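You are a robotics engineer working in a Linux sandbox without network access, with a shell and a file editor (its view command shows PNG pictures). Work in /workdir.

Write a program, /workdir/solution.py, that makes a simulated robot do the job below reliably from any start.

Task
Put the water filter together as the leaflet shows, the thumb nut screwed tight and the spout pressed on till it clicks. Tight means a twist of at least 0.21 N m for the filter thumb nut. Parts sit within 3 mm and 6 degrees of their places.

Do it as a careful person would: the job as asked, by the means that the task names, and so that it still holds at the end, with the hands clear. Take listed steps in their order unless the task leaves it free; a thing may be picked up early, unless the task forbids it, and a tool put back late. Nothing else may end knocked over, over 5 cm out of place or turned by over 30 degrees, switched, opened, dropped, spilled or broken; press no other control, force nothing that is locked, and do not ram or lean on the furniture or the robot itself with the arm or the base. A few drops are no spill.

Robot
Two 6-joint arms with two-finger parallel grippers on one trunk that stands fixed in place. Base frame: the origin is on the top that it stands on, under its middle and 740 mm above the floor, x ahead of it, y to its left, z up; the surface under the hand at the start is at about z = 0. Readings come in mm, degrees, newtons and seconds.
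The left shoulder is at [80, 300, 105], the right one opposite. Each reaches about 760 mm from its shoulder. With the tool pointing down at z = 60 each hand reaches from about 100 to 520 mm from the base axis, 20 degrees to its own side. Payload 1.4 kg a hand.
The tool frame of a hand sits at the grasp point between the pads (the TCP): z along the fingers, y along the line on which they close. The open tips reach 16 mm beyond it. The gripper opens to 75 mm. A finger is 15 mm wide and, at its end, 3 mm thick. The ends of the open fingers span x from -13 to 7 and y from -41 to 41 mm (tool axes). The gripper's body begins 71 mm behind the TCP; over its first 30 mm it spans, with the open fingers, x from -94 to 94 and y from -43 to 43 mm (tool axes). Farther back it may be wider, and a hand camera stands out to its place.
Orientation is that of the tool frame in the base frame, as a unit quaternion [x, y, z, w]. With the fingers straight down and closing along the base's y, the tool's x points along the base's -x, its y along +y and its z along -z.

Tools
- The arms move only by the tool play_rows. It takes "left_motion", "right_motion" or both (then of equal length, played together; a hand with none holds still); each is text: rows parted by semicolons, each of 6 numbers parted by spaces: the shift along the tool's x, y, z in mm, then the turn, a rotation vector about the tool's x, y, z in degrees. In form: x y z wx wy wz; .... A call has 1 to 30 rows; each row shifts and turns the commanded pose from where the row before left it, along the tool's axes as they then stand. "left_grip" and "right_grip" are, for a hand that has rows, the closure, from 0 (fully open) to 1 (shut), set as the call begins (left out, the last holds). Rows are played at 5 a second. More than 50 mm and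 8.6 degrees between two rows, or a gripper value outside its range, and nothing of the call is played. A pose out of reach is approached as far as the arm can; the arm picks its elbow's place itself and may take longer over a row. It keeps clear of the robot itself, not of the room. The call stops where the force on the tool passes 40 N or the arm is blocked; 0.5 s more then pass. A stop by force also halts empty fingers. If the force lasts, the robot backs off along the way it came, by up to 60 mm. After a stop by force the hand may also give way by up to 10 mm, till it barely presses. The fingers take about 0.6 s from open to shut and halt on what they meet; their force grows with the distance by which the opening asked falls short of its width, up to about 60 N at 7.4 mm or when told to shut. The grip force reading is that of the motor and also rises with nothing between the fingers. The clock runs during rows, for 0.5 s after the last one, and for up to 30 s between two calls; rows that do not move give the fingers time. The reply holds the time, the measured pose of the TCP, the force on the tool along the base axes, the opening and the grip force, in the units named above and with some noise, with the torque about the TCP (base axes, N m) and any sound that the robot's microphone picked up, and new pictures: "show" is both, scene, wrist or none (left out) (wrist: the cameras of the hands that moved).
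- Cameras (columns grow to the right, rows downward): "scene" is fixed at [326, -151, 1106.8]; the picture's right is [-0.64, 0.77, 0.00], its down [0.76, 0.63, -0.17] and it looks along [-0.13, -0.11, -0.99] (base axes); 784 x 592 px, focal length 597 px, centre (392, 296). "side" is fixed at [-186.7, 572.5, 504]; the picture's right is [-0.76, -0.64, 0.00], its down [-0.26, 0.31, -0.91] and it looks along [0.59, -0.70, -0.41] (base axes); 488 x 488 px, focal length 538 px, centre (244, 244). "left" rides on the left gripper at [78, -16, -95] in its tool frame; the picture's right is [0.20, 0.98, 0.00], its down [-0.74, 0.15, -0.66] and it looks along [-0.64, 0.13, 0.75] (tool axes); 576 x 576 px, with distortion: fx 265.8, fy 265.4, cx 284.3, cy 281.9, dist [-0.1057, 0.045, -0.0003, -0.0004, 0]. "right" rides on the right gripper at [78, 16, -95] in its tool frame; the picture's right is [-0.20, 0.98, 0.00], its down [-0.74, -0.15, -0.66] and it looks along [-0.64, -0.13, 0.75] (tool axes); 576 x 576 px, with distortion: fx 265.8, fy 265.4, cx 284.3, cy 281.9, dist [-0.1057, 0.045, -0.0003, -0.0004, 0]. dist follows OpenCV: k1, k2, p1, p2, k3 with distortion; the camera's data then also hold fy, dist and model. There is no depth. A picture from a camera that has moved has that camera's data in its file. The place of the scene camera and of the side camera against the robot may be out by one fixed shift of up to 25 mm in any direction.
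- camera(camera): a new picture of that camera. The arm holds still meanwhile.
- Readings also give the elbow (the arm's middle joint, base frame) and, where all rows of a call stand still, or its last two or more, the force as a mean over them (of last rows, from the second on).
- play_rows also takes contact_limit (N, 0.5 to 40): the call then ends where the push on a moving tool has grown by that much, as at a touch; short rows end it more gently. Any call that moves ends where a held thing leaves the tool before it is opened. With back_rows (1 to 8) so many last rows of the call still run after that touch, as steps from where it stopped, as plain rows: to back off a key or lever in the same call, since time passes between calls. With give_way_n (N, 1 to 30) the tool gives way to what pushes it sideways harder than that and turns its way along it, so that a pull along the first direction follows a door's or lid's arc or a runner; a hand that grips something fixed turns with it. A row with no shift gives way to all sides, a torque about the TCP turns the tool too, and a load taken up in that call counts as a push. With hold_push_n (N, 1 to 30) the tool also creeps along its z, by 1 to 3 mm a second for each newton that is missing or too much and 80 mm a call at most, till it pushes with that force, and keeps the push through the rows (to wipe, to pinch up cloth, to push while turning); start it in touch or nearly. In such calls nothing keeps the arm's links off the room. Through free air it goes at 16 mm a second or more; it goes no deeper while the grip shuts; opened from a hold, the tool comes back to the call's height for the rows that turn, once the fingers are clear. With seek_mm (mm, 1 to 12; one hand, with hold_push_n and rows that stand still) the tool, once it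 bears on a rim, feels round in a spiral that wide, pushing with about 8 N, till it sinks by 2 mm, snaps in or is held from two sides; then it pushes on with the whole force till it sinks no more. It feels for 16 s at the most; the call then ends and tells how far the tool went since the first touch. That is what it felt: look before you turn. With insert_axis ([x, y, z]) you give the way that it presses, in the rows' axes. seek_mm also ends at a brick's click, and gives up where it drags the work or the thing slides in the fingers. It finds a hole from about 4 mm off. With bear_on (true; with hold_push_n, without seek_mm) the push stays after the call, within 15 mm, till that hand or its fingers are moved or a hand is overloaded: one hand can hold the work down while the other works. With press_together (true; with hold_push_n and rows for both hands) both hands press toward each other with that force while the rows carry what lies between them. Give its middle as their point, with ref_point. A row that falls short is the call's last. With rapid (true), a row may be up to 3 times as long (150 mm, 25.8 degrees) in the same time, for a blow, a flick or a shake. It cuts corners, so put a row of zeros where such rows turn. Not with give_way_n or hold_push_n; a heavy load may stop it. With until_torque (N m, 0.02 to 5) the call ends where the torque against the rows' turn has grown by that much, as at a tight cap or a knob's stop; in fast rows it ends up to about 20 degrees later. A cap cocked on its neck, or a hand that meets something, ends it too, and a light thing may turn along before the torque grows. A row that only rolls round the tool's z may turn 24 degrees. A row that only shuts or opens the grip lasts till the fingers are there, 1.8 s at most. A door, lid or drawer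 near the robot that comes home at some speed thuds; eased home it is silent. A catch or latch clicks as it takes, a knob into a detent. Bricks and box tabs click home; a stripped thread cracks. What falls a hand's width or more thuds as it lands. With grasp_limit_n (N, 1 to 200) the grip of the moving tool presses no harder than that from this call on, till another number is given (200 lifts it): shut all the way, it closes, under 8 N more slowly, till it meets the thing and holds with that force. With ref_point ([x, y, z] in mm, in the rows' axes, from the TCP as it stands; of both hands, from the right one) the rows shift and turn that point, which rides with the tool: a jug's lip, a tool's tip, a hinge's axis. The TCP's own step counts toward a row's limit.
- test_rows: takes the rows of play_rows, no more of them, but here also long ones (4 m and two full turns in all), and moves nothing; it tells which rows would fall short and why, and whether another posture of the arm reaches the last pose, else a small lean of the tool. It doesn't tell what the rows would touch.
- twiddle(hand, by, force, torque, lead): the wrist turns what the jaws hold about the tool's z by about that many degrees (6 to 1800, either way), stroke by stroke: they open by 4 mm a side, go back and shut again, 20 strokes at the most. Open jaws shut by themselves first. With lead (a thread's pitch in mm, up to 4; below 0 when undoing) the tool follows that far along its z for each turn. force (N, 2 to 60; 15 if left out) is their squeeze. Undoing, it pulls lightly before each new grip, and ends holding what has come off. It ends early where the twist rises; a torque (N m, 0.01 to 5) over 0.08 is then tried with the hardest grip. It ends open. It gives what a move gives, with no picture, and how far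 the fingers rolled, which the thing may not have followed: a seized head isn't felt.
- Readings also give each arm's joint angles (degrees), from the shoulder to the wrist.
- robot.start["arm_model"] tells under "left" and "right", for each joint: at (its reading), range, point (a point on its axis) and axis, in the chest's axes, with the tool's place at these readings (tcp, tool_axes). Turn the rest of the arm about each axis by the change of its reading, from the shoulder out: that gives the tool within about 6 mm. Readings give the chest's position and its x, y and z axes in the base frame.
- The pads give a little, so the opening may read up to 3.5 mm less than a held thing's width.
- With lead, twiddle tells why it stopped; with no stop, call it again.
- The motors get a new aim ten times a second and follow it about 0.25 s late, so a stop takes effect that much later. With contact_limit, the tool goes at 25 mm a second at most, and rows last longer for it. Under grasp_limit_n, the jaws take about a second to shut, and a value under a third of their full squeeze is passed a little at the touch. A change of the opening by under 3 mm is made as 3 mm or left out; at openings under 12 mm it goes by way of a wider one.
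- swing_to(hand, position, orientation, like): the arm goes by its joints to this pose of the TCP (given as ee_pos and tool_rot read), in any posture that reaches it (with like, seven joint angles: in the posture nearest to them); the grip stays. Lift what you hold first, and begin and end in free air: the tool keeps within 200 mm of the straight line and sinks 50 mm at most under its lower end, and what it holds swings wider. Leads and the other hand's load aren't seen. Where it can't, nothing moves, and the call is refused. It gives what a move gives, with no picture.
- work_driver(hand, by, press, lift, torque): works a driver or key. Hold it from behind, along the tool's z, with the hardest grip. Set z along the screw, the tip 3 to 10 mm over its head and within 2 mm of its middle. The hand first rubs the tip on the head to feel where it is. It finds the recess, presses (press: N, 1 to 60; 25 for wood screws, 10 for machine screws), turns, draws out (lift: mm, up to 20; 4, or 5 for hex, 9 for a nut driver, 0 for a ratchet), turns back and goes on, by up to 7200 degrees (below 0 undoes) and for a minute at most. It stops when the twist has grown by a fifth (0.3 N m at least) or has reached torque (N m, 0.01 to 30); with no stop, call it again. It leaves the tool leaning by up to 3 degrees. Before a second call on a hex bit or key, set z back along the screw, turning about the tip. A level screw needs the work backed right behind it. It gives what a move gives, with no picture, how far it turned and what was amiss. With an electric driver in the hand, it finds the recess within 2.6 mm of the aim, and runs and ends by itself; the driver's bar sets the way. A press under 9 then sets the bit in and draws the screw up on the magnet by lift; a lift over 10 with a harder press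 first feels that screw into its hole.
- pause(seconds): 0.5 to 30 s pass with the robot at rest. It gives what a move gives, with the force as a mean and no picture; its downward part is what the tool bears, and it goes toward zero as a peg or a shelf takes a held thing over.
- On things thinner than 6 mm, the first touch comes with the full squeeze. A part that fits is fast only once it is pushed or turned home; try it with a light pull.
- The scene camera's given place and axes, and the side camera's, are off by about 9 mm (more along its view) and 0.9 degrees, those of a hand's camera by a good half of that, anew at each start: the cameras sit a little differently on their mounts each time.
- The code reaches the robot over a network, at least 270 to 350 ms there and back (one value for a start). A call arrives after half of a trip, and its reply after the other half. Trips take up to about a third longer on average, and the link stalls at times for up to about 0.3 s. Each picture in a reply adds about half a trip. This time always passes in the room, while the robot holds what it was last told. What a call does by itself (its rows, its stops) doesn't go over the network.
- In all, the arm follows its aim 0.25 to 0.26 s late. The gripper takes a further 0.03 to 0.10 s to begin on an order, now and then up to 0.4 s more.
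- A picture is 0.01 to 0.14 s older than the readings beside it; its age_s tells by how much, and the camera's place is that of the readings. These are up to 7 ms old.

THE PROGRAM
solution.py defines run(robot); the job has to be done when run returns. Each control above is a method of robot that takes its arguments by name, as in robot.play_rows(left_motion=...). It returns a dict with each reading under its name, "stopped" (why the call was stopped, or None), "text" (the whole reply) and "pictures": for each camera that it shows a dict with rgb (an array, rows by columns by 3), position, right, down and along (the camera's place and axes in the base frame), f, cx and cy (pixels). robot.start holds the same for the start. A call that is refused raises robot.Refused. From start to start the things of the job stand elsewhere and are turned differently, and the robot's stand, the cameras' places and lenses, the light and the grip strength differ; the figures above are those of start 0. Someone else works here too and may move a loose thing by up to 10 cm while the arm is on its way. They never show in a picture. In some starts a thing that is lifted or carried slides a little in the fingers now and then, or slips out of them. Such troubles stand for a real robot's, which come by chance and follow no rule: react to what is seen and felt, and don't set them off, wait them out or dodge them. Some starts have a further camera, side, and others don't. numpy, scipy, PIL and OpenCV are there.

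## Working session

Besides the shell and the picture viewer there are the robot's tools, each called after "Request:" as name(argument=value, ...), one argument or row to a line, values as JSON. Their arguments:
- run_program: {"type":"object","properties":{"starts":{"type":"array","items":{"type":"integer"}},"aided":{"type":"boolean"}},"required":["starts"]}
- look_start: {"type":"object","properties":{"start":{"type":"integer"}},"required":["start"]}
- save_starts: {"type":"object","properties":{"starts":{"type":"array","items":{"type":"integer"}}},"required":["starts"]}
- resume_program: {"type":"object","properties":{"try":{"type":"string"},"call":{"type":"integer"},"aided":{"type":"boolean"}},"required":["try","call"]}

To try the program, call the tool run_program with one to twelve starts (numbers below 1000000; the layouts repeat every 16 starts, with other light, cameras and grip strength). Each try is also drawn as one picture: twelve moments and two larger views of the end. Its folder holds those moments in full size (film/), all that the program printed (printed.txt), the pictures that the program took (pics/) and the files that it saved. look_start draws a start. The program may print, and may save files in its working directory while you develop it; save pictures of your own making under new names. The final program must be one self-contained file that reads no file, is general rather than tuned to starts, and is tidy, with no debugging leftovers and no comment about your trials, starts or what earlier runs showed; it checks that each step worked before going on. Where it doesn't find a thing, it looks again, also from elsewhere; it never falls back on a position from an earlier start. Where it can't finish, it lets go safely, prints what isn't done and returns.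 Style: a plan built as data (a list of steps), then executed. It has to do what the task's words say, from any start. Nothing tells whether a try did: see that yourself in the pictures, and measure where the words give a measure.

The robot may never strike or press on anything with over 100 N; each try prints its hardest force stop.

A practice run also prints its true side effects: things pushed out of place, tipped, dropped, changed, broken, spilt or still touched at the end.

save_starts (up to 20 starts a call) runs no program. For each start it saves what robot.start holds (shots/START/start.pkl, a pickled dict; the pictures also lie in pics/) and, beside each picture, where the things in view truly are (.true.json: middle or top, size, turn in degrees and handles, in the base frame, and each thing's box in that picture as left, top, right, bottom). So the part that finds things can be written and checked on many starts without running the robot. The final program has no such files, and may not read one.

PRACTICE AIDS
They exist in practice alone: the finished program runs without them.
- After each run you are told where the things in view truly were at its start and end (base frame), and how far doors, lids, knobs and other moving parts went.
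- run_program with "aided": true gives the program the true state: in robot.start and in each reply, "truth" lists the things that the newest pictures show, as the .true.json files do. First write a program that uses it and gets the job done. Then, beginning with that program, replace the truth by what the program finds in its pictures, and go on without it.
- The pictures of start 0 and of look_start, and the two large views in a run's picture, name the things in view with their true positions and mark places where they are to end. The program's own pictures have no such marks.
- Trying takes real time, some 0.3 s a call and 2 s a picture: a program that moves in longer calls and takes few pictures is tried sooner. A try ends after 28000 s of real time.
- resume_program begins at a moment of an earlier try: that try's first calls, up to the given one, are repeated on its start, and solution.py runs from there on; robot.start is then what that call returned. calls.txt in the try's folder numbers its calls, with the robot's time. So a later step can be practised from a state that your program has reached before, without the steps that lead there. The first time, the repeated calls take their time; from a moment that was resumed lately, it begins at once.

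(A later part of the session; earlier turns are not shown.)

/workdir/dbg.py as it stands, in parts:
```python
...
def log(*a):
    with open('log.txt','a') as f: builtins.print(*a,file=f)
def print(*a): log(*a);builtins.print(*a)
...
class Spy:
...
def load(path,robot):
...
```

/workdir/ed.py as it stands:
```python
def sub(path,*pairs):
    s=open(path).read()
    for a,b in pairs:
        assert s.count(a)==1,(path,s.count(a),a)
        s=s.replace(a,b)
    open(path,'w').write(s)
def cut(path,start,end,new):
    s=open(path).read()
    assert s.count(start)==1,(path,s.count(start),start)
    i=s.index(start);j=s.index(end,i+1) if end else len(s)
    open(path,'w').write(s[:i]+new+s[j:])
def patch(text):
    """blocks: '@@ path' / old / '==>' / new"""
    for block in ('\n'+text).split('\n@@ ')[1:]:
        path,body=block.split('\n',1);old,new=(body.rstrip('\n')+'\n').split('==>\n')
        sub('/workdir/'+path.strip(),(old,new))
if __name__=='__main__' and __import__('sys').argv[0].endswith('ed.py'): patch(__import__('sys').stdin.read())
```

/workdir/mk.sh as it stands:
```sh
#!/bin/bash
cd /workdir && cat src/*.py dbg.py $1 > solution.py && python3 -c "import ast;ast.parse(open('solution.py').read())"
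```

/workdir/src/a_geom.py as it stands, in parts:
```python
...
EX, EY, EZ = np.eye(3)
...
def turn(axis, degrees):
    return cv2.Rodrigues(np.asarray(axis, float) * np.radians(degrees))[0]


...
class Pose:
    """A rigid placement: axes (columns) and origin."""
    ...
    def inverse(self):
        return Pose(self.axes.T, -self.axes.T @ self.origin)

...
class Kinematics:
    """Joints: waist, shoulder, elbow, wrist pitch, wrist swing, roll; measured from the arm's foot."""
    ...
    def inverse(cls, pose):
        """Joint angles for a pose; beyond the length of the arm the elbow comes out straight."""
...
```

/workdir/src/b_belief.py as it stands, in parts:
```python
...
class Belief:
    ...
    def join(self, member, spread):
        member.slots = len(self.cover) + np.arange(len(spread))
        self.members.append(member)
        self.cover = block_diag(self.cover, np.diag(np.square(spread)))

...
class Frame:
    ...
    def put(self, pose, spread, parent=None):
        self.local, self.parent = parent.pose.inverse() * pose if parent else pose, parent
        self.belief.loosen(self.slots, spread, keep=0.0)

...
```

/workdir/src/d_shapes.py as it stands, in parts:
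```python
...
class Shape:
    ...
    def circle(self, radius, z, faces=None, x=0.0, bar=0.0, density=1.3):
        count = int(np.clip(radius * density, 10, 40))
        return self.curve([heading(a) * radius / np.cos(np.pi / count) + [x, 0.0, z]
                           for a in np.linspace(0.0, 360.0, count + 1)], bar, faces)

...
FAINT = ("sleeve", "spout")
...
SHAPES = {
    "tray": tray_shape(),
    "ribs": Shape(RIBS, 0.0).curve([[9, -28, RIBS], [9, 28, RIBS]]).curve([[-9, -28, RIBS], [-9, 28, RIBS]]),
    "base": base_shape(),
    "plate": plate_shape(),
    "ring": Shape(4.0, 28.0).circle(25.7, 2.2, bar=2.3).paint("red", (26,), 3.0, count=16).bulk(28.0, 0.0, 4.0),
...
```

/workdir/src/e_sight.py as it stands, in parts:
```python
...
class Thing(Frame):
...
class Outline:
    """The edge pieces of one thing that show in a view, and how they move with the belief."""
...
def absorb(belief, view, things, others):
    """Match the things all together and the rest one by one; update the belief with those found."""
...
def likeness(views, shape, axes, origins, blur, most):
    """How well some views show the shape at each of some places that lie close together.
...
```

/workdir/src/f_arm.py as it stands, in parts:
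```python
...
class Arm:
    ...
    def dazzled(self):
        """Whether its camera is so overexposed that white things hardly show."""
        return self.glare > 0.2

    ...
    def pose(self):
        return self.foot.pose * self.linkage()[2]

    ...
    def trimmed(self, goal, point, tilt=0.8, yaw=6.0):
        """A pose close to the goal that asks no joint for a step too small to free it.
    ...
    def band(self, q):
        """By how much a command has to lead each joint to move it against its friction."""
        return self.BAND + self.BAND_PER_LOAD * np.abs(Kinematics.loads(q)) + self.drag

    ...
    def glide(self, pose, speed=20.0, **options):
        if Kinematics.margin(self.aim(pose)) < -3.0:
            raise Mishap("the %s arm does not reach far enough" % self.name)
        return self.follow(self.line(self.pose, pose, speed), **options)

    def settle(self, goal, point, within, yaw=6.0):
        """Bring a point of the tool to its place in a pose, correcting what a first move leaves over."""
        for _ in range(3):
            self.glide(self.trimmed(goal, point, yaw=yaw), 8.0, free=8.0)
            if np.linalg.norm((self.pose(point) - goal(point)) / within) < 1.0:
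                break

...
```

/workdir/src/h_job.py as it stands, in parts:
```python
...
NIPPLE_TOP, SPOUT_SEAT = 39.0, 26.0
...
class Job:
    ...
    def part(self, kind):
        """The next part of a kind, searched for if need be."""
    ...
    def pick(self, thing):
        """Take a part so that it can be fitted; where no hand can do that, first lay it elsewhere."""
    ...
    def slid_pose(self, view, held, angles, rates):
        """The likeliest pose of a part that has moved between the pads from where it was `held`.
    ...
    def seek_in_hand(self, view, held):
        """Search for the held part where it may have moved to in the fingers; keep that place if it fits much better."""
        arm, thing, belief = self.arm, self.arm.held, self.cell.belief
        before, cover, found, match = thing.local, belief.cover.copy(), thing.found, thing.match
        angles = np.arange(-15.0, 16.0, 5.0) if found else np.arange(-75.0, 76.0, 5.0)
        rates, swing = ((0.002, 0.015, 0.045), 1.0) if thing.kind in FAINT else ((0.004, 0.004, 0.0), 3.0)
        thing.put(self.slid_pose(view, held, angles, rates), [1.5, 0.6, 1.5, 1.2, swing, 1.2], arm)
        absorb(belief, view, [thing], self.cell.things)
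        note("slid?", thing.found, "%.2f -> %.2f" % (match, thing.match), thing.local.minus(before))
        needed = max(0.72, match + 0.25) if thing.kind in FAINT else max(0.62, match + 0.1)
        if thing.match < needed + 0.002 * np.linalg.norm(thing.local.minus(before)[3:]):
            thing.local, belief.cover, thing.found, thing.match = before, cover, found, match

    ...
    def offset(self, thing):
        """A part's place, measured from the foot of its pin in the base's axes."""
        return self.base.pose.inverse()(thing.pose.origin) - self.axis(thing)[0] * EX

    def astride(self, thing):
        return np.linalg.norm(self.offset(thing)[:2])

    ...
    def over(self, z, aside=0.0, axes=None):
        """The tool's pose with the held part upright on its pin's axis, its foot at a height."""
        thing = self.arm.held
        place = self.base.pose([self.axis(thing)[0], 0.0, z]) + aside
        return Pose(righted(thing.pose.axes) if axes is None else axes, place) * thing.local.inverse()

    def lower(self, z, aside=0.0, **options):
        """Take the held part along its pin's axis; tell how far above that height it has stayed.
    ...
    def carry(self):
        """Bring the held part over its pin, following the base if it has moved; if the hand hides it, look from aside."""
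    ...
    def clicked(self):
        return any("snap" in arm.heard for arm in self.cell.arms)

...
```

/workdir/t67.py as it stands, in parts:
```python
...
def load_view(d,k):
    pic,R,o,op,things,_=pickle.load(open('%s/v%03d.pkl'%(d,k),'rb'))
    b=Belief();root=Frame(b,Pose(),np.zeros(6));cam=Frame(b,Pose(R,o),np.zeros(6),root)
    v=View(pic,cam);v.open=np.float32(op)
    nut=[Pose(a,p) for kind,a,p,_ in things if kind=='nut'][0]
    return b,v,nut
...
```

```bash
cd /workdir && cat > t84.py <<'EOF'
from t67 import *
def spout_view(d,k):
    pic,R,o,op,things,_=pickle.load(open('%s/v%03d.pkl'%(d,k),'rb'))
    b,v,_=load_view(d,k)
    return b,v,[Pose(a,p) for kind,a,p,_ in things if kind=='spout'][0]
def search(v,p,angles,blur=0.4,rates=(0.002,0.015,0.045)):
    sh=SHAPES['spout'];piv=94*EZ;offers=[]
    slides = np.mgrid[-12:26.4:1.5, -12:13:1.5].reshape(2, -1).T
    for a in angles:
        sw=p*Pose(turn(EY,a),piv)*Pose(None,-piv)
        origins=sw.origin+slides@[-EZ,p.axes[:,0]]
        costs=np.linalg.norm(slides*rates[:2],axis=1)+rates[2]*(a!=0)+0.001*abs(a)
        s=likeness([v],sh,sw.axes,origins,blur,108)
        i=np.argmax(s-costs);offers.append(((s-costs)[i],s[i],a,slides[i],Pose(sw.axes,origins[i])))
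    return sorted(offers,key=lambda o:-o[0])
def fit(b,v,pose):
    t=Thing(b,'spout',pose,[1.2,1.2,1.5,1.,1.,1.2]);absorb(b,v,[t],[t]);return t
if __name__=='__main__':
  for k in (118,119,120,121):
    b,v,p=spout_view('/workdir/runs/059_start181',k)
    for st in (5.,2.5):
        print(k,st,[('%.2f %.2f %.1f %s m%.2f'%(*o[:4],fit(b,v,o[4]).match)) for o in search(v,p,np.arange(-40,40.1,st))[:4]])
EOF
OMP_NUM_THREADS=1 python3 t84.py
```

```text
118 5.0 ['0.39 0.39 0.0 [0. 0.] m0.70', '0.32 0.43 -5.0 [21. -3.] m0.56', '0.31 0.38 5.0 [6.  1.5] m0.54', '0.29 0.38 10.0 [16.5  0. ] m0.49']
118 2.5 ['0.39 0.39 0.0 [0. 0.] m0.70', '0.35 0.45 -2.5 [22.5 -1.5] m0.51', '0.32 0.38 2.5 [4.5 0. ] m0.75', '0.32 0.43 -5.0 [21. -3.] m0.53']
119 5.0 ['0.43 0.46 0.0 [18.  0.] m0.40', '0.38 0.50 5.0 [13.5  4.5] m0.58', '0.34 0.44 -5.0 [13.5 -3. ] m0.49', '0.30 0.47 10.0 [19.5  7.5] m0.58']
119 2.5 ['0.43 0.46 0.0 [18.  0.] m0.37', '0.38 0.50 5.0 [13.5  4.5] m0.59', '0.38 0.46 -2.5 [15.  -1.5] m0.49', '0.37 0.49 2.5 [16.5  4.5] m0.49']
120 5.0 ['0.40 0.45 0.0 [22.5  1.5] m0.61', '0.36 0.44 -5.0 [15.  0.] m0.61', '0.32 0.42 5.0 [25.5  1.5] m0.61', '0.31 0.42 10.0 [24.   1.5] m0.65']
120 2.5 ['0.40 0.45 0.0 [22.5  1.5] m0.58', '0.36 0.44 -2.5 [13.5  0. ] m0.57', '0.36 0.44 -5.0 [15.  0.] m0.60', '0.34 0.44 7.5 [22.5  0. ] m0.62']
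121 5.0 ['0.36 0.40 0.0 [16.5  1.5] m0.57', '0.32 0.40 -5.0 [7.5 1.5] m0.59', '0.27 0.37 5.0 [25.5  1.5] m0.56', '0.26 0.36 10.0 [22.5 -1.5] m0.42']
121 2.5 ['0.36 0.40 0.0 [16.5  1.5] m0.51', '0.32 0.40 -5.0 [7.5 1.5] m0.62', '0.31 0.40 2.5 [21.   1.5] m0.62', '0.30 0.38 -2.5 [12.   1.5] m0.53']
```

```bash
cd /workdir && cat > t85.py <<'EOF'
from t84 import *
tiles=[]
for k in (119,120,121):
    b,v,p=spout_view('/workdir/runs/059_start181',k)
    of=sorted(search(v,p,np.arange(-25,-2,2.5),rates=(0.002,0.004,0.)),key=lambda o:o[2])
    print(k,[('%.2f %.1f %s m%.2f'%(*o[1:4],fit(b,v,o[4]).match)) for o in of])
    for o in of[1:7:2] if k>119 else of[5:8]:
        t=fit(b,v,o[4]);l=Outline(v,t,[t])
        im=cv2.resize(v.rgb[260:576,260:350],None,fx=2,fy=2,interpolation=cv2.INTER_CUBIC)
        for q in l.pixels: cv2.circle(im,tuple(((q-[260,260]+.25)*2).astype(int)),1,(255,0,0),-1)
        cv2.putText(im,'%d %.1f'%(k,o[2]),(5,620),0,.6,(0,0,255),1);tiles.append(im)
cv2.imwrite('v/a.png',np.hstack(tiles)[...,::-1])
EOF
OMP_NUM_THREADS=1 python3 t85.py
```

```text
119 ['0.19 -25.0 [6. 6.] m0.39', '0.24 -22.5 [ 25.5 -10.5] m0.44', '0.20 -20.0 [22.5 -6. ] m0.54', '0.23 -17.5 [ 15. -12.] m0.51', '0.29 -15.0 [ 12. -12.] m0.53', '0.32 -12.5 [ 9. -6.] m0.61', '0.35 -10.0 [ 9. -6.] m0.48', '0.45 -7.5 [ 4.5 -6. ] m0.81', '0.44 -5.0 [12. -3.] m0.53', '0.47 -2.5 [10.5 -4.5] m0.61']
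120 ['0.19 -25.0 [22.5 -4.5] m0.53', '0.21 -22.5 [24.  -4.5] m0.42', '0.21 -20.0 [ 12.  -10.5] m0.52', '0.31 -17.5 [ 10.5 -10.5] m0.56', '0.39 -15.0 [  9. -12.] m0.78', '0.39 -12.5 [ 4.5 -6. ] m0.80', '0.40 -10.0 [ 9. -6.] m0.65', '0.41 -7.5 [ 9.  -1.5] m0.61', '0.44 -5.0 [15.  0.] m0.60', '0.44 -2.5 [13.5  0. ] m0.57']
121 ['0.13 -25.0 [10.5  4.5] m0.27', '0.14 -22.5 [10.5  6. ] m0.46', '0.16 -20.0 [ 12. -12.] m0.72', '0.28 -17.5 [ 10.5 -12. ] m0.78', '0.43 -15.0 [  9. -12.] m0.73', '0.38 -12.5 [ 4.5 -6. ] m0.85', '0.38 -10.0 [10.5 -7.5] m0.56', '0.40 -7.5 [ 9. -3.] m0.58', '0.40 -5.0 [7.5 1.5] m0.59', '0.38 -2.5 [12.   1.5] m0.53']
```

View /workdir/v/a.png

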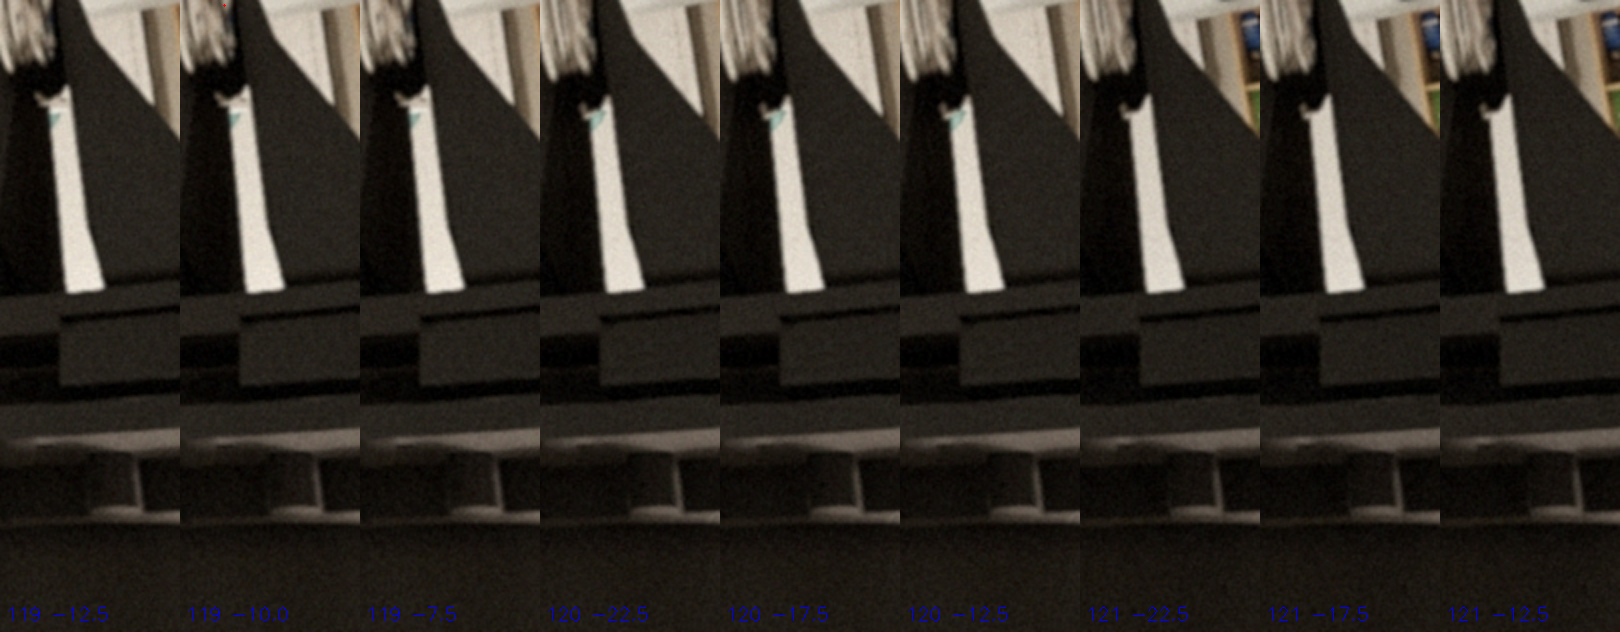

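```bash
cd /workdir && cat > t86.py <<'EOF'
from t84 import *
import time
def swings(b,v,p):
    piv=94*EZ
    return [(fit(b,v,p*Pose(turn(EY,a),piv)*Pose(None,-piv)).match,a) for a in np.arange(-18,18.1,2.)]
def held_views():
    for f in sorted(glob.glob('/workdir/runs/0[45]*/log.txt')):
        if int(f[14:17])<44: continue
        on=held=False;ids=[]
        for l in open(f):
            if l.startswith('== step'): on=l.startswith('== step 13')
            if not on: continue
            s=l.strip()
            if s.startswith('gap'): held=True
            if s.startswith('look') and held: ids.append((int(l.split()[1]),(re.findall(r' (?:sp|SP)(\d+)',l) or ['0'])[0]))
            if s.startswith('seat') or ':' in s: ids=ids[:-1];break
        yield f[:-8],ids
for d,ids in held_views():
    for k,m in ids:
        if 0<int(m)<=6:
            try: b,v,p=spout_view(d,k)
            except FileNotFoundError: continue
            t=time.time();s=sorted(swings(b,v,p))[::-1];o=search(v,p,[0.])[0]
            print(d[14:],k,m,'zero %.2f'%[x for x,a in s if a==0][0],['%.2f@%d'%x for x in s[:3]],'slide',o[3],'%.2f'%fit(b,v,o[4]).match,'%.1fs'%(time.time()-t))
EOF
OMP_NUM_THREADS=1 python3 t86.py
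```

```text
048_start200 104 5 zero 0.81 ['0.81@0', '0.68@-2', '0.68@2'] slide [-3.  0.] 0.77 0.7s
048_start222 111 6 zero 0.76 ['0.77@-2', '0.76@0', '0.73@2'] slide [-1.5  0. ] 0.76 0.7s
048_start77 156 5 zero 0.56 ['0.67@4', '0.58@2', '0.56@0'] slide [7.5 0. ] 0.63 1.0s
048_start77 157 3 zero 0.49 ['0.64@8', '0.64@16', '0.62@-10'] slide [19.5  1.5] 0.47 0.9s
048_start77 158 5 zero 0.56 ['0.60@12', '0.59@6', '0.58@14'] slide [-1.5  0. ] 0.55 0.9s
048_start77 159 4 zero 0.40 ['0.66@-6', '0.62@-14', '0.61@14'] slide [6. 0.] 0.59 0.9s
048_start77 160 6 zero 0.62 ['0.67@2', '0.66@4', '0.64@-2'] slide [1.5 0. ] 0.62 0.8s
048_start77 161 4 zero 0.42 ['0.65@2', '0.64@10', '0.61@-4'] slide [13.5  4.5] 0.52 1.0s
048_start77 162 3 zero 0.48 ['0.67@12', '0.67@-6', '0.64@8'] slide [4.5 0. ] 0.54 0.9s
049_start46 110 4 zero 0.65 ['0.73@-2', '0.73@18', '0.65@0'] slide [13.5  1.5] 0.82 0.9s
049_start46 111 4 zero 0.75 ['0.80@18', '0.79@16', '0.75@0'] slide [13.5  1.5] 0.85 0.9s
049_start46 112 4 zero 0.78 ['0.83@18', '0.82@16', '0.78@0'] slide [13.5  1.5] 0.88 0.8s
049_start46 113 4 zero 0.60 ['0.75@18', '0.72@-2', '0.71@14'] slide [13.5  1.5] 0.84 0.8s
049_start46 114 3 zero 0.64 ['0.74@18', '0.70@-2', '0.69@-8'] slide [13.5  1.5] 0.87 0.8s
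049_start46 115 3 zero 0.54 ['0.76@18', '0.71@-2', '0.68@14'] slide [13.5  1.5] 0.77 0.9s
049_start46 116 4 zero 0.55 ['0.69@18', '0.67@2', '0.66@14'] slide [13.5  1.5] 0.79 0.9s
049_start46 117 4 zero 0.69 ['0.69@0', '0.62@4', '0.61@2'] slide [13.5  1.5] 0.81 0.9s
049_start46 118 3 zero 0.56 ['0.62@4', '0.61@-14', '0.60@-12'] slide [21. -3.] 0.67 0.9s
051_start77 110 6 zero 0.74 ['0.74@0', '0.71@-2', '0.71@2'] slide [0. 0.] 0.74 0.7s
051_start77 111 6 zero 0.63 ['0.76@-4', '0.68@-6', '0.68@8'] slide [0. 0.] 0.63 0.6s
051_start87 105 6 zero 0.68 ['0.68@0', '0.66@-2', '0.64@4'] slide [0. 0.] 0.68 0.8s
051_start88 103 6 zero 0.66 ['0.66@0', '0.64@-2', '0.62@8'] slide [0. 0.] 0.66 0.8s
052_start124 102 6 zero 0.73 ['0.73@0', '0.73@-2', '0.70@2'] slide [0. 0.] 0.76 0.7s
052_start97 107 6 zero 0.67 ['0.82@4', '0.79@2', '0.67@0'] slide [0. 0.] 0.67 0.6s
052_start97 109 6 zero 0.80 ['0.80@0', '0.79@2', '0.79@4'] slide [0. 0.] 0.80 0.8s
052_start97 111 6 zero 0.83 ['0.85@2', '0.83@0', '0.68@-2'] slide [0.  1.5] 0.88 0.7s
055_start145 106 6 zero 0.66 ['0.66@0', '0.64@-2', '0.64@2'] slide [0. 0.] 0.66 0.9s
055_start153 104 6 zero 0.67 ['0.67@0', '0.64@-4', '0.62@18'] slide [0. 0.] 0.67 0.9s
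055_start154 103 6 zero 0.79 ['0.80@-2', '0.79@0', '0.65@14'] slide [0. 0.] 0.81 0.8s
055_start160 104 6 zero 0.84 ['0.91@4', '0.84@0', '0.83@2'] slide [1.5 0. ] 0.84 0.8s
056_start165 105 6 zero 0.68 ['0.71@6', '0.71@8', '0.69@-4'] slide [-1.5  0. ] 0.69 0.9s
056_start168 102 6 zero 0.62 ['0.63@2', '0.62@0', '0.60@6'] slide [-3.   1.5] 0.66 0.9s
056_start168 103 6 zero 0.69 ['0.70@2', '0.69@0', '0.67@-2'] slide [-3.   1.5] 0.71 0.9s
056_start169 106 6 zero 0.57 ['0.66@-2', '0.65@4', '0.63@12'] slide [-1.5  0. ] 0.63 0.9s
```

```bash
cd /workdir && cat > t87.py <<'EOF'
from t84 import *
for k in (118,119,120,121):
    b,v,p=spout_view('/workdir/runs/059_start181',k)
    for piv in ([0,0,94.],[5,0,105.]):
        piv=np.array(piv)
        print(k,piv,' '.join('%d:%.2f'%(a,fit(b,v,p*Pose(turn(EY,a),piv)*Pose(None,-piv)).match) for a in np.arange(-24,11,2.)))
    tiles=[]
b,v,p=spout_view('/workdir/runs/059_start181',118);print(p.inverse()(v.eye.origin))
for k,a,sl in ((118,0,(0,0)),(119,-7.5,(4.5,-6)),(119,-8,(0,0)),(120,-12.5,(4.5,-6)),(120,-14,(0,0)),(121,-12.5,(4.5,-6)),(121,-14,(0,0))):
    b,v,p=spout_view('/workdir/runs/059_start181',k);piv=94*EZ
    q=p*Pose(turn(EY,a),piv)*Pose(None,-piv);q=Pose(q.axes,q.origin+np.array(sl)@[-EZ,p.axes[:,0]])
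    t=fit(b,v,q);l=Outline(v,t,[t])
    im=cv2.resize(v.rgb[50:300,240:320],None,fx=3,fy=3,interpolation=cv2.INTER_CUBIC)
    for q in l.pixels: cv2.circle(im,tuple(((q-[240,50]+.33)*3).astype(int)),1,(255,0,0),-1)
    im=im[::-1,::-1].copy();cv2.putText(im,'%d %.1f %s'%(k,a,sl),(5,740),0,.6,(0,0,255),1);tiles.append(im)
cv2.imwrite('v/a.png',np.hstack(tiles)[...,::-1])
EOF
OMP_NUM_THREADS=1 python3 t87.py
```

```text
118 [ 0.  0. 94.] -24:0.39 -22:0.37 -20:0.33 -18:0.35 -16:0.28 -14:0.37 -12:0.35 -10:0.32 -8:0.50 -6:0.72 -4:0.76 -2:0.68 0:0.70 2:0.73 4:0.61 6:0.58 8:0.62 10:0.55
118 [  5.   0. 105.] -24:0.37 -22:0.41 -20:0.29 -18:0.28 -16:0.25 -14:0.28 -12:0.46 -10:0.31 -8:0.43 -6:0.68 -4:0.76 -2:0.66 0:0.70 2:0.71 4:0.58 6:0.61 8:0.60 10:0.51
119 [ 0.  0. 94.] -24:0.43 -22:0.44 -20:0.40 -18:0.46 -16:0.44 -14:0.42 -12:0.43 -10:0.48 -8:0.69 -6:0.87 -4:0.87 -2:0.70 0:0.57 2:0.54 4:0.57 6:0.57 8:0.46 10:0.43
119 [  5.   0. 105.] -24:0.37 -22:0.29 -20:0.45 -18:0.45 -16:0.44 -14:0.42 -12:0.39 -10:0.48 -8:0.58 -6:0.85 -4:0.85 -2:0.73 0:0.57 2:0.54 4:0.58 6:0.39 8:0.46 10:0.32
120 [ 0.  0. 94.] -24:0.47 -22:0.45 -20:0.46 -18:0.54 -16:0.42 -14:0.56 -12:0.87 -10:0.87 -8:0.87 -6:0.66 -4:0.63 -2:0.58 0:0.61 2:0.59 4:0.32 6:0.42 8:0.44 10:0.23
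120 [  5.   0. 105.] -24:0.40 -22:0.52 -20:0.46 -18:0.52 -16:0.41 -14:0.51 -12:0.53 -10:0.87 -8:0.87 -6:0.66 -4:0.57 -2:0.59 0:0.57 2:0.56 4:0.38 6:0.43 8:0.29 10:0.23
121 [ 0.  0. 94.] -24:0.48 -22:0.53 -20:0.60 -18:0.60 -16:0.66 -14:0.65 -12:0.87 -10:0.87 -8:0.72 -6:0.67 -4:0.63 -2:0.66 0:0.60 2:0.46 4:0.53 6:0.43 8:0.34 10:0.28
121 [  5.   0. 105.] -24:0.48 -22:0.53 -20:0.61 -18:0.61 -16:0.57 -14:0.61 -12:0.69 -10:0.87 -8:0.72 -6:0.67 -4:0.63 -2:0.52 0:0.62 2:0.47 4:0.40 6:0.37 8:0.32 10:0.28
[126.51 -17.94 123.79]
```

View /workdir/v/a.png

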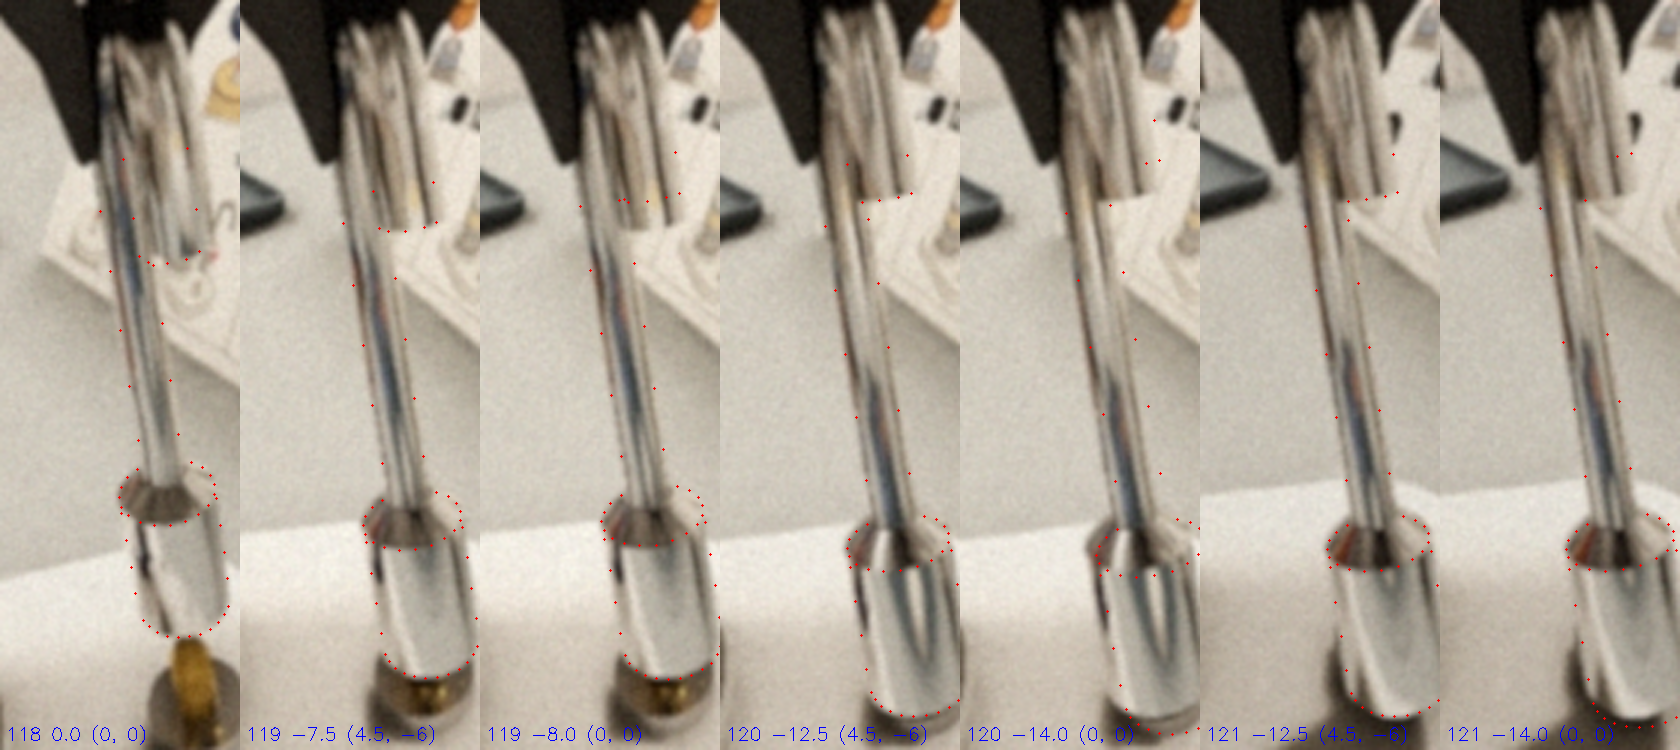

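```bash
cd /workdir && python3 ed.py <<'EOF'
@@ src/f_arm.py
        The bands are learnt from moves that end within `free` mm, and so have met nothing.
==>
        A first row takes up the bands, so that the joints start together.
        The bands are learnt from moves that end within `free` mm, and so have met nothing.
@@ src/f_arm.py
            lead = np.where(sense, q + sense * (self.band(q) + self.errors[2]), start)
            commands.append(np.clip(lead + self.bias, Kinematics.LOW + 0.3, Kinematics.HIGH - 0.3))
        pace = 2.8 if options.get("rapid") else 1.0
==>
            if not commands and BRACE[0]:
                lacking = sense * (start + self.bias - self.command) + 0.85 * self.band(q)
                commands.append(self.command + sense * np.maximum(lacking, 0.0))
            commands.append(self.bias + np.where(sense, q + sense * (self.band(q) + self.errors[2]), start))
        commands, pace = np.clip(commands, Kinematics.LOW + 0.3, Kinematics.HIGH - 0.3), 2.8 if options.get("rapid") else 1.0
@@ src/h_job.py
    def watch(self):
==>
    def watch(self, knocked=False):
@@ src/h_job.py
            self.seek_in_hand(view, held)
==>
            self.seek_in_hand(view, held, knocked)
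@@ src/h_job.py
    def seek_in_hand(self, view, held):
        """Search for the held part where it may have moved to in the fingers; keep that place if it fits much better."""
==>
    def seek_in_hand(self, view, held, knocked):
        """Search for the held part where it may have moved to in the fingers; keep that place if it fits much better.

        A spout that has slid looks much like one that has swung; it swings only when its foot is knocked.
        """
@@ src/h_job.py
        thing.put(self.slid_pose(view, held, angles, rates), [1.5, 0.6, 1.5, 1.2, swing, 1.2], arm)
==>
        if knocked and thing.kind == "spout":
            angles, rates = np.arange(-13.5, 14.0, 1.5), (0.02, 0.02, 0.0)
        thing.put(self.slid_pose(view, held, angles, rates), [1.5, 0.6, 1.5, 1.2, swing, 1.2], arm)
@@ src/h_job.py
        arm.glide(arm.trimmed(self.over(z, aside), thing.local.origin), 8.0, **options)
==>
        arm.glide(arm.trimmed(self.over(z, aside), thing.local.origin, yaw=2.5), BRACE[1], **options)
@@ src/h_job.py
        if seen > self.watch() and thing.kind not in FAINT and not arm.dazzled():
==>
        if seen > self.watch(knocked=True) and thing.kind not in FAINT and not arm.dazzled():
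@@ src/h_job.py
                self.lower(self.offset(thing)[2] + 6.0)
                self.watch()
==>
                self.lower(self.offset(thing)[2] + 6.0)
                self.watch(knocked=True)
EOF
cat > t88.py <<'EOF'
from t84 import *
for k in (118,119,120,121):
    b,v,p=spout_view('/workdir/runs/059_start181',k)
    print(k,[('%.2f %.2f %.1f %s m%.2f'%(*o[:4],fit(b,v,o[4]).match)) for o in search(v,p,np.arange(-13.5,14,1.5),rates=(.02,.02,0))[:3]])
EOF
OMP_NUM_THREADS=1 python3 t88.py
cat > xh.py <<'EOF'

BRACE=[False,8.0]
LOAD='059_start183/p12'
def run(robot):
    robot=Spy(robot)
    job=load(LOAD,robot);rng=np.random.default_rng(1)
    thing=job.part('spout');job.pick(thing);job.carry();arm=job.arm;top=NIPPLE_TOP
    job.lower(top+8);job.watch()
    res={}
    for rep in range(7):
        aside=np.r_[rng.normal(size=2)*1.5,0]
        for var in ((False,8.),(True,8.),(False,3.),(True,3.)):
            BRACE[:]=False,8.
            job.lower(top+35);job.lower(top+20,aside);job.lower(top+8)
            if job.astride(thing) > 0.7 or job.offset(thing)[2] > top + 9.0:
                arm.settle(job.over(top + 5.0), thing.local.origin, [0.9, 0.9, 4.0])
            R=turn(EZ,-arm.q[0])@job.base.pose.axes
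            a=R@job.offset(thing);BRACE[:]=var
            left=job.lower(top-8,free=5.)
            b=R@job.offset(thing);BRACE[:]=False,8.
            res.setdefault(var,[]).append('%s%.1f>%.1f'%('X' if left>5 else '',a[0],b[0]))
            job.lower(top+8)
            if left>5: job.watch(knocked=True)
            if job.clicked(): print('clicked');break
    for k,v in res.items(): print(k,v)
EOF
./mk.sh xh.py; grep "saved p12" runs/059_start18[36]/log.txt
```

```text
118 ['0.39 0.39 0.0 [0. 0.] m0.70', '0.38 0.42 1.5 [1.5 0. ] m0.73', '0.30 0.37 3.0 [3.  1.5] m0.73']
119 ['0.33 0.38 -6.0 [ 1.5 -1.5] m0.85', '0.29 0.45 -7.5 [ 4.5 -6. ] m0.81', '0.27 0.42 -1.5 [ 7.5 -1.5] m0.66']
120 ['0.26 0.42 -6.0 [7.5 0. ] m0.61', '0.24 0.38 -4.5 [6. 3.] m0.62', '0.23 0.39 -7.5 [7.5 0. ] m0.65']
121 ['0.25 0.38 -3.0 [6.  1.5] m0.60', '0.22 0.38 -6.0 [7.5 0. ] m0.63', '0.22 0.29 -9.0 [3. 0.] m0.81']
runs/059_start183/log.txt:saved p12 at call 347
runs/059_start186/log.txt:saved p12 at call 323
```

```bash
cd /workdir && sed -i 's/rates=(.02,.02,0)/rates=(.05,.05,0)/' t88.py && OMP_NUM_THREADS=1 python3 t88.py; sed -i 's/rates=(.05,.05,0)/blur=1.,rates=(.05,.05,0)/' t88.py && OMP_NUM_THREADS=1 python3 t88.py
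```

```text
118 ['0.39 0.39 0.0 [0. 0.] m0.70', '0.34 0.42 1.5 [1.5 0. ] m0.73', '0.25 0.33 3.0 [0.  1.5] m0.69']
119 ['0.27 0.38 -6.0 [ 1.5 -1.5] m0.85', '0.25 0.25 -4.5 [0. 0.] m0.85', '0.20 0.21 7.5 [0. 0.] m0.49']
120 ['0.17 0.17 -6.0 [0. 0.] m0.66', '0.15 0.16 9.0 [0. 0.] m0.27', '0.15 0.16 -4.5 [0. 0.] m0.62']
121 ['0.20 0.20 -4.5 [0. 0.] m0.59', '0.17 0.18 -6.0 [0. 0.] m0.65', '0.14 0.26 -7.5 [1.5 1.5] m0.64']
118 ['0.33 0.33 0.0 [0. 0.] m0.70', '0.32 0.40 1.5 [1.5 0. ] m0.73', '0.27 0.27 -1.5 [0. 0.] m0.67']
119 ['0.28 0.28 -6.0 [0. 0.] m0.87', '0.27 0.27 -4.5 [0. 0.] m0.87', '0.22 0.22 -3.0 [0. 0.] m0.72']
120 ['0.19 0.20 -6.0 [0. 0.] m0.66', '0.19 0.19 -4.5 [0. 0.] m0.62', '0.18 0.18 4.5 [0. 0.] m0.37']
121 ['0.20 0.21 -4.5 [0. 0.] m0.59', '0.20 0.20 -6.0 [0. 0.] m0.65', '0.18 0.29 -7.5 [1.5 1.5] m0.64']
```

Request:
resume_program(
  try="059_start183",
  call=347,
)

```text
start 183: the program ran to its end; ended at 1380 s after 176 calls; force stops 0; side effects: wf spout is still touched; picture: runs/060_start183/film.png
truly, at the start (base frame, mm): filter base middle [266.0, 103.0, 82.0], turned 78.0 degrees; seal ring middle [243.0, 445.0, 15.0], turned -96.0 degrees; strainer disc middle [260.0, -172.0, 17.0], turned -90.0 degrees; carbon cartridge middle [380.0, -240.0, 21.0], turned -90.0 degrees; strainer disc middle [260.0, -240.0, 17.0], turned -90.0 degrees; resin cartridge middle [380.0, -308.0, 21.0], turned -90.0 degrees; strainer disc middle [260.0, -308.0, 17.0], turned -90.0 degrees; mineral cartridge middle [380.0, -172.0, 21.0], turned -90.0 degrees; filter sleeve middle [402.0, 427.0, 64.0], turned -96.0 degrees; filter lid middle [311.0, 382.0, 14.0], turned -96.0 degrees; filter thumb nut middle [230.0, 335.0, 16.0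], turned -96.0 degrees; filter spout middle [366.0, 315.0, 66.0], turned 174.0 degrees; cartridge tray middle [330.0, -240.0, 9.0], turned -90.0 degrees; housing tray middle [311.0, 382.0, 10.0], turned -96.0 degrees; small yellow t-shirt middle [326.0, -488.0, 36.0], its own corners (two of the hem, then the upper outer ends) [[301.0, -536.0, 5.0], [309.0, -468.0, 5.0], [294.0, -404.0, 5.0], [367.0, -533.0, 5.0]], the middle of its top edge [344.0, -428.0, 40.0], 19% lying open; small washing tub middle [315.0, -480.0, 45.0], turned -90.0 degrees
truly, at the end (base frame, mm): filter base middle [266.0, 103.0, 82.0], turned 78.0 degrees; seal ring middle [262.0, 83.0, 24.0], turned 151.0 degrees; strainer disc middle [262.0, 83.0, 26.0], turned -71.0 degrees; carbon cartridge middle [262.0, 84.0, 44.0], turned -37.0 degrees; strainer disc middle [261.0, 84.0, 62.0], turned -67.0 degrees; resin cartridge middle [261.0, 83.0, 81.0], turned -26.0 degrees; strainer disc middle [261.0, 84.0, 99.0], turned 19.0 degrees; mineral cartridge middle [261.0, 83.0, 118.0], turned -48.0 degrees; filter sleeve middle [262.0, 83.0, 84.0], turned -166.0 degrees; filter lid middle [261.0, 83.0, 144.0], turned 176.0 degrees; filter thumb nut middle [262.0, 84.0, 162.0], turned 129.0 degrees; filter spout middle [276.0, 172.0, 109.0], turned 92.0 degrees; housing tray middle [311.0, 381.0, 10.0], turned -96.0 degrees; small yellow t-shirt middle [326.0, -488.0, 36.0], its own corners (two of the hem, then the upper outer ends) [[301.0, -536.0, 5.0], [309.0, -468.0, 5.0], [294.0, -404.0, 5.0], [367.0, -533.0, 5.0]], the middle of its top edge [344.0, -428.0, 40.0], 19% lying open; small washing tub middle [315.0, -480.0, 45.0], turned -90.0 degrees; filter leaflet middle [594.0, 65.0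, 133.0], turned -90.0 degrees
(False, 8.0) ['X0.1>-3.0', 'X0.1>-4.0', '0.6>-0.4', '0.5>-0.3', 'X0.3>-2.8', 'X0.4>-3.2', '-0.0>0.0']
(True, 8.0) ['0.5>-0.6', 'X-0.6>-3.0', 'X-0.5>-3.1', 'X-0.2>-2.5', '-0.2>-0.0', 'X-0.1>-4.0', '0.3>-0.1']
(False, 3.0) ['0.0>-0.3', 'X-0.2>-2.9', '-0.0>0.1', '0.3>0.2', '0.5>0.3', '-0.1>0.2', '0.2>0.3']
(True, 3.0) ['0.4>-0.2', 'X0.4>-2.7', '0.5>0.5', '0.8>-0.0', '-0.3>0.5', '0.7>0.3', '0.2>-0.3']
```

```bash
cd /workdir && sed -i 's/for var in .*/for var in ((False,3.),(False,1.8),(True,1.8),(False,1.)):/; s/range(7)/range(10)/; s/default_rng(1)/default_rng(2)/' xh.py && ./mk.sh xh.py
```

```text
(no output)
```

Request:
resume_program(
  try="059_start183",
  call=347,
)

```text
start 183: the program crashed; ended at 1253 s after 113 calls; force stops 0; side effects: wf spout is still touched; picture: runs/061_start183/film.png
truly, at the start (base frame, mm): filter base middle [266.0, 103.0, 82.0], turned 78.0 degrees; seal ring middle [243.0, 445.0, 15.0], turned -96.0 degrees; strainer disc middle [260.0, -172.0, 17.0], turned -90.0 degrees; carbon cartridge middle [380.0, -240.0, 21.0], turned -90.0 degrees; strainer disc middle [260.0, -240.0, 17.0], turned -90.0 degrees; resin cartridge middle [380.0, -308.0, 21.0], turned -90.0 degrees; strainer disc middle [260.0, -308.0, 17.0], turned -90.0 degrees; mineral cartridge middle [380.0, -172.0, 21.0], turned -90.0 degrees; filter sleeve middle [402.0, 427.0, 64.0], turned -96.0 degrees; filter lid middle [311.0, 382.0, 14.0], turned -96.0 degrees; filter thumb nut middle [230.0, 335.0, 16.0], turned -96.0 degrees; filter spout middle [366.0, 315.0, 66.0], turned 174.0 degrees; cartridge tray middle [330.0, -240.0, 9.0], turned -90.0 degrees; housing tray middle [311.0,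 382.0, 10.0], turned -96.0 degrees; small yellow t-shirt middle [326.0, -488.0, 36.0], its own corners (two of the hem, then the upper outer ends) [[301.0, -536.0, 5.0], [309.0, -468.0, 5.0], [294.0, -404.0, 5.0], [367.0, -533.0, 5.0]], the middle of its top edge [344.0, -428.0, 40.0], 19% lying open; small washing tub middle [315.0, -480.0, 45.0], turned -90.0 degrees
truly, at the end (base frame, mm): filter base middle [266.0, 103.0, 82.0], turned 78.0 degrees; seal ring middle [262.0, 83.0, 24.0], turned 151.0 degrees; strainer disc middle [262.0, 83.0, 26.0], turned -72.0 degrees; carbon cartridge middle [262.0, 84.0, 44.0], turned -37.0 degrees; strainer disc middle [261.0, 84.0, 62.0], turned -67.0 degrees; resin cartridge middle [261.0, 83.0, 81.0], turned -26.0 degrees; strainer disc middle [261.0, 84.0, 99.0], turned 19.0 degrees; mineral cartridge middle [261.0, 83.0, 118.0], turned -48.0 degrees; filter sleeve middle [262.0, 83.0, 84.0], turned -167.0 degrees; filter lid middle [261.0, 83.0, 144.0], turned 176.0 degrees; filter thumb nut middle [262.0, 84.0, 162.0], turned 129.0 degrees; filter spout middle [286.0, 169.0, 107.0], turned 56.0 degrees; housing tray middle [311.0, 381.0, 10.0], turned -96.0 degrees; small yellow t-shirt middle [326.0, -488.0, 36.0], its own corners (two of the hem, then the upper outer ends) [[301.0, -536.0, 5.0], [309.0, -468.0, 5.0], [294.0, -404.0, 5.0], [367.0, -533.0, 5.0]], the middle of its top edge [344.0, -428.0, 40.0], 19% lying open; small washing tub middle [315.0, -480.0, 45.0], turned -90.0 degrees; filter leaflet middle [594.0, 65.0, 133.0], turned -90.0 degrees
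Traceback (most recent call last):
  File "solution.py", line 2213, in run
    job.lower(top+35);job.lower(top+20,aside);job.lower(top+8)
    ~~~~~~~~~^^^^^^^^
  File "solution.py", line 1653, in lower
    arm.glide(arm.trimmed(self.over(z, aside), thing.local.origin, yaw=2.5), BRACE[1], **options)
    ~~~~~~~~~^^^^^^^^^^^^^^^^^^^^^^^^^^^^^^^^^^^^^^^^^^^^^^^^^^^^^^^^^^^^^^^^^^^^^^^^^^^^^^^^^^^^
  File "solution.py", line 989, in glide
    raise Mishap("the %s arm does not reach far enough" % self.name)
sol.Mishap: the left arm does not reach far enough
```

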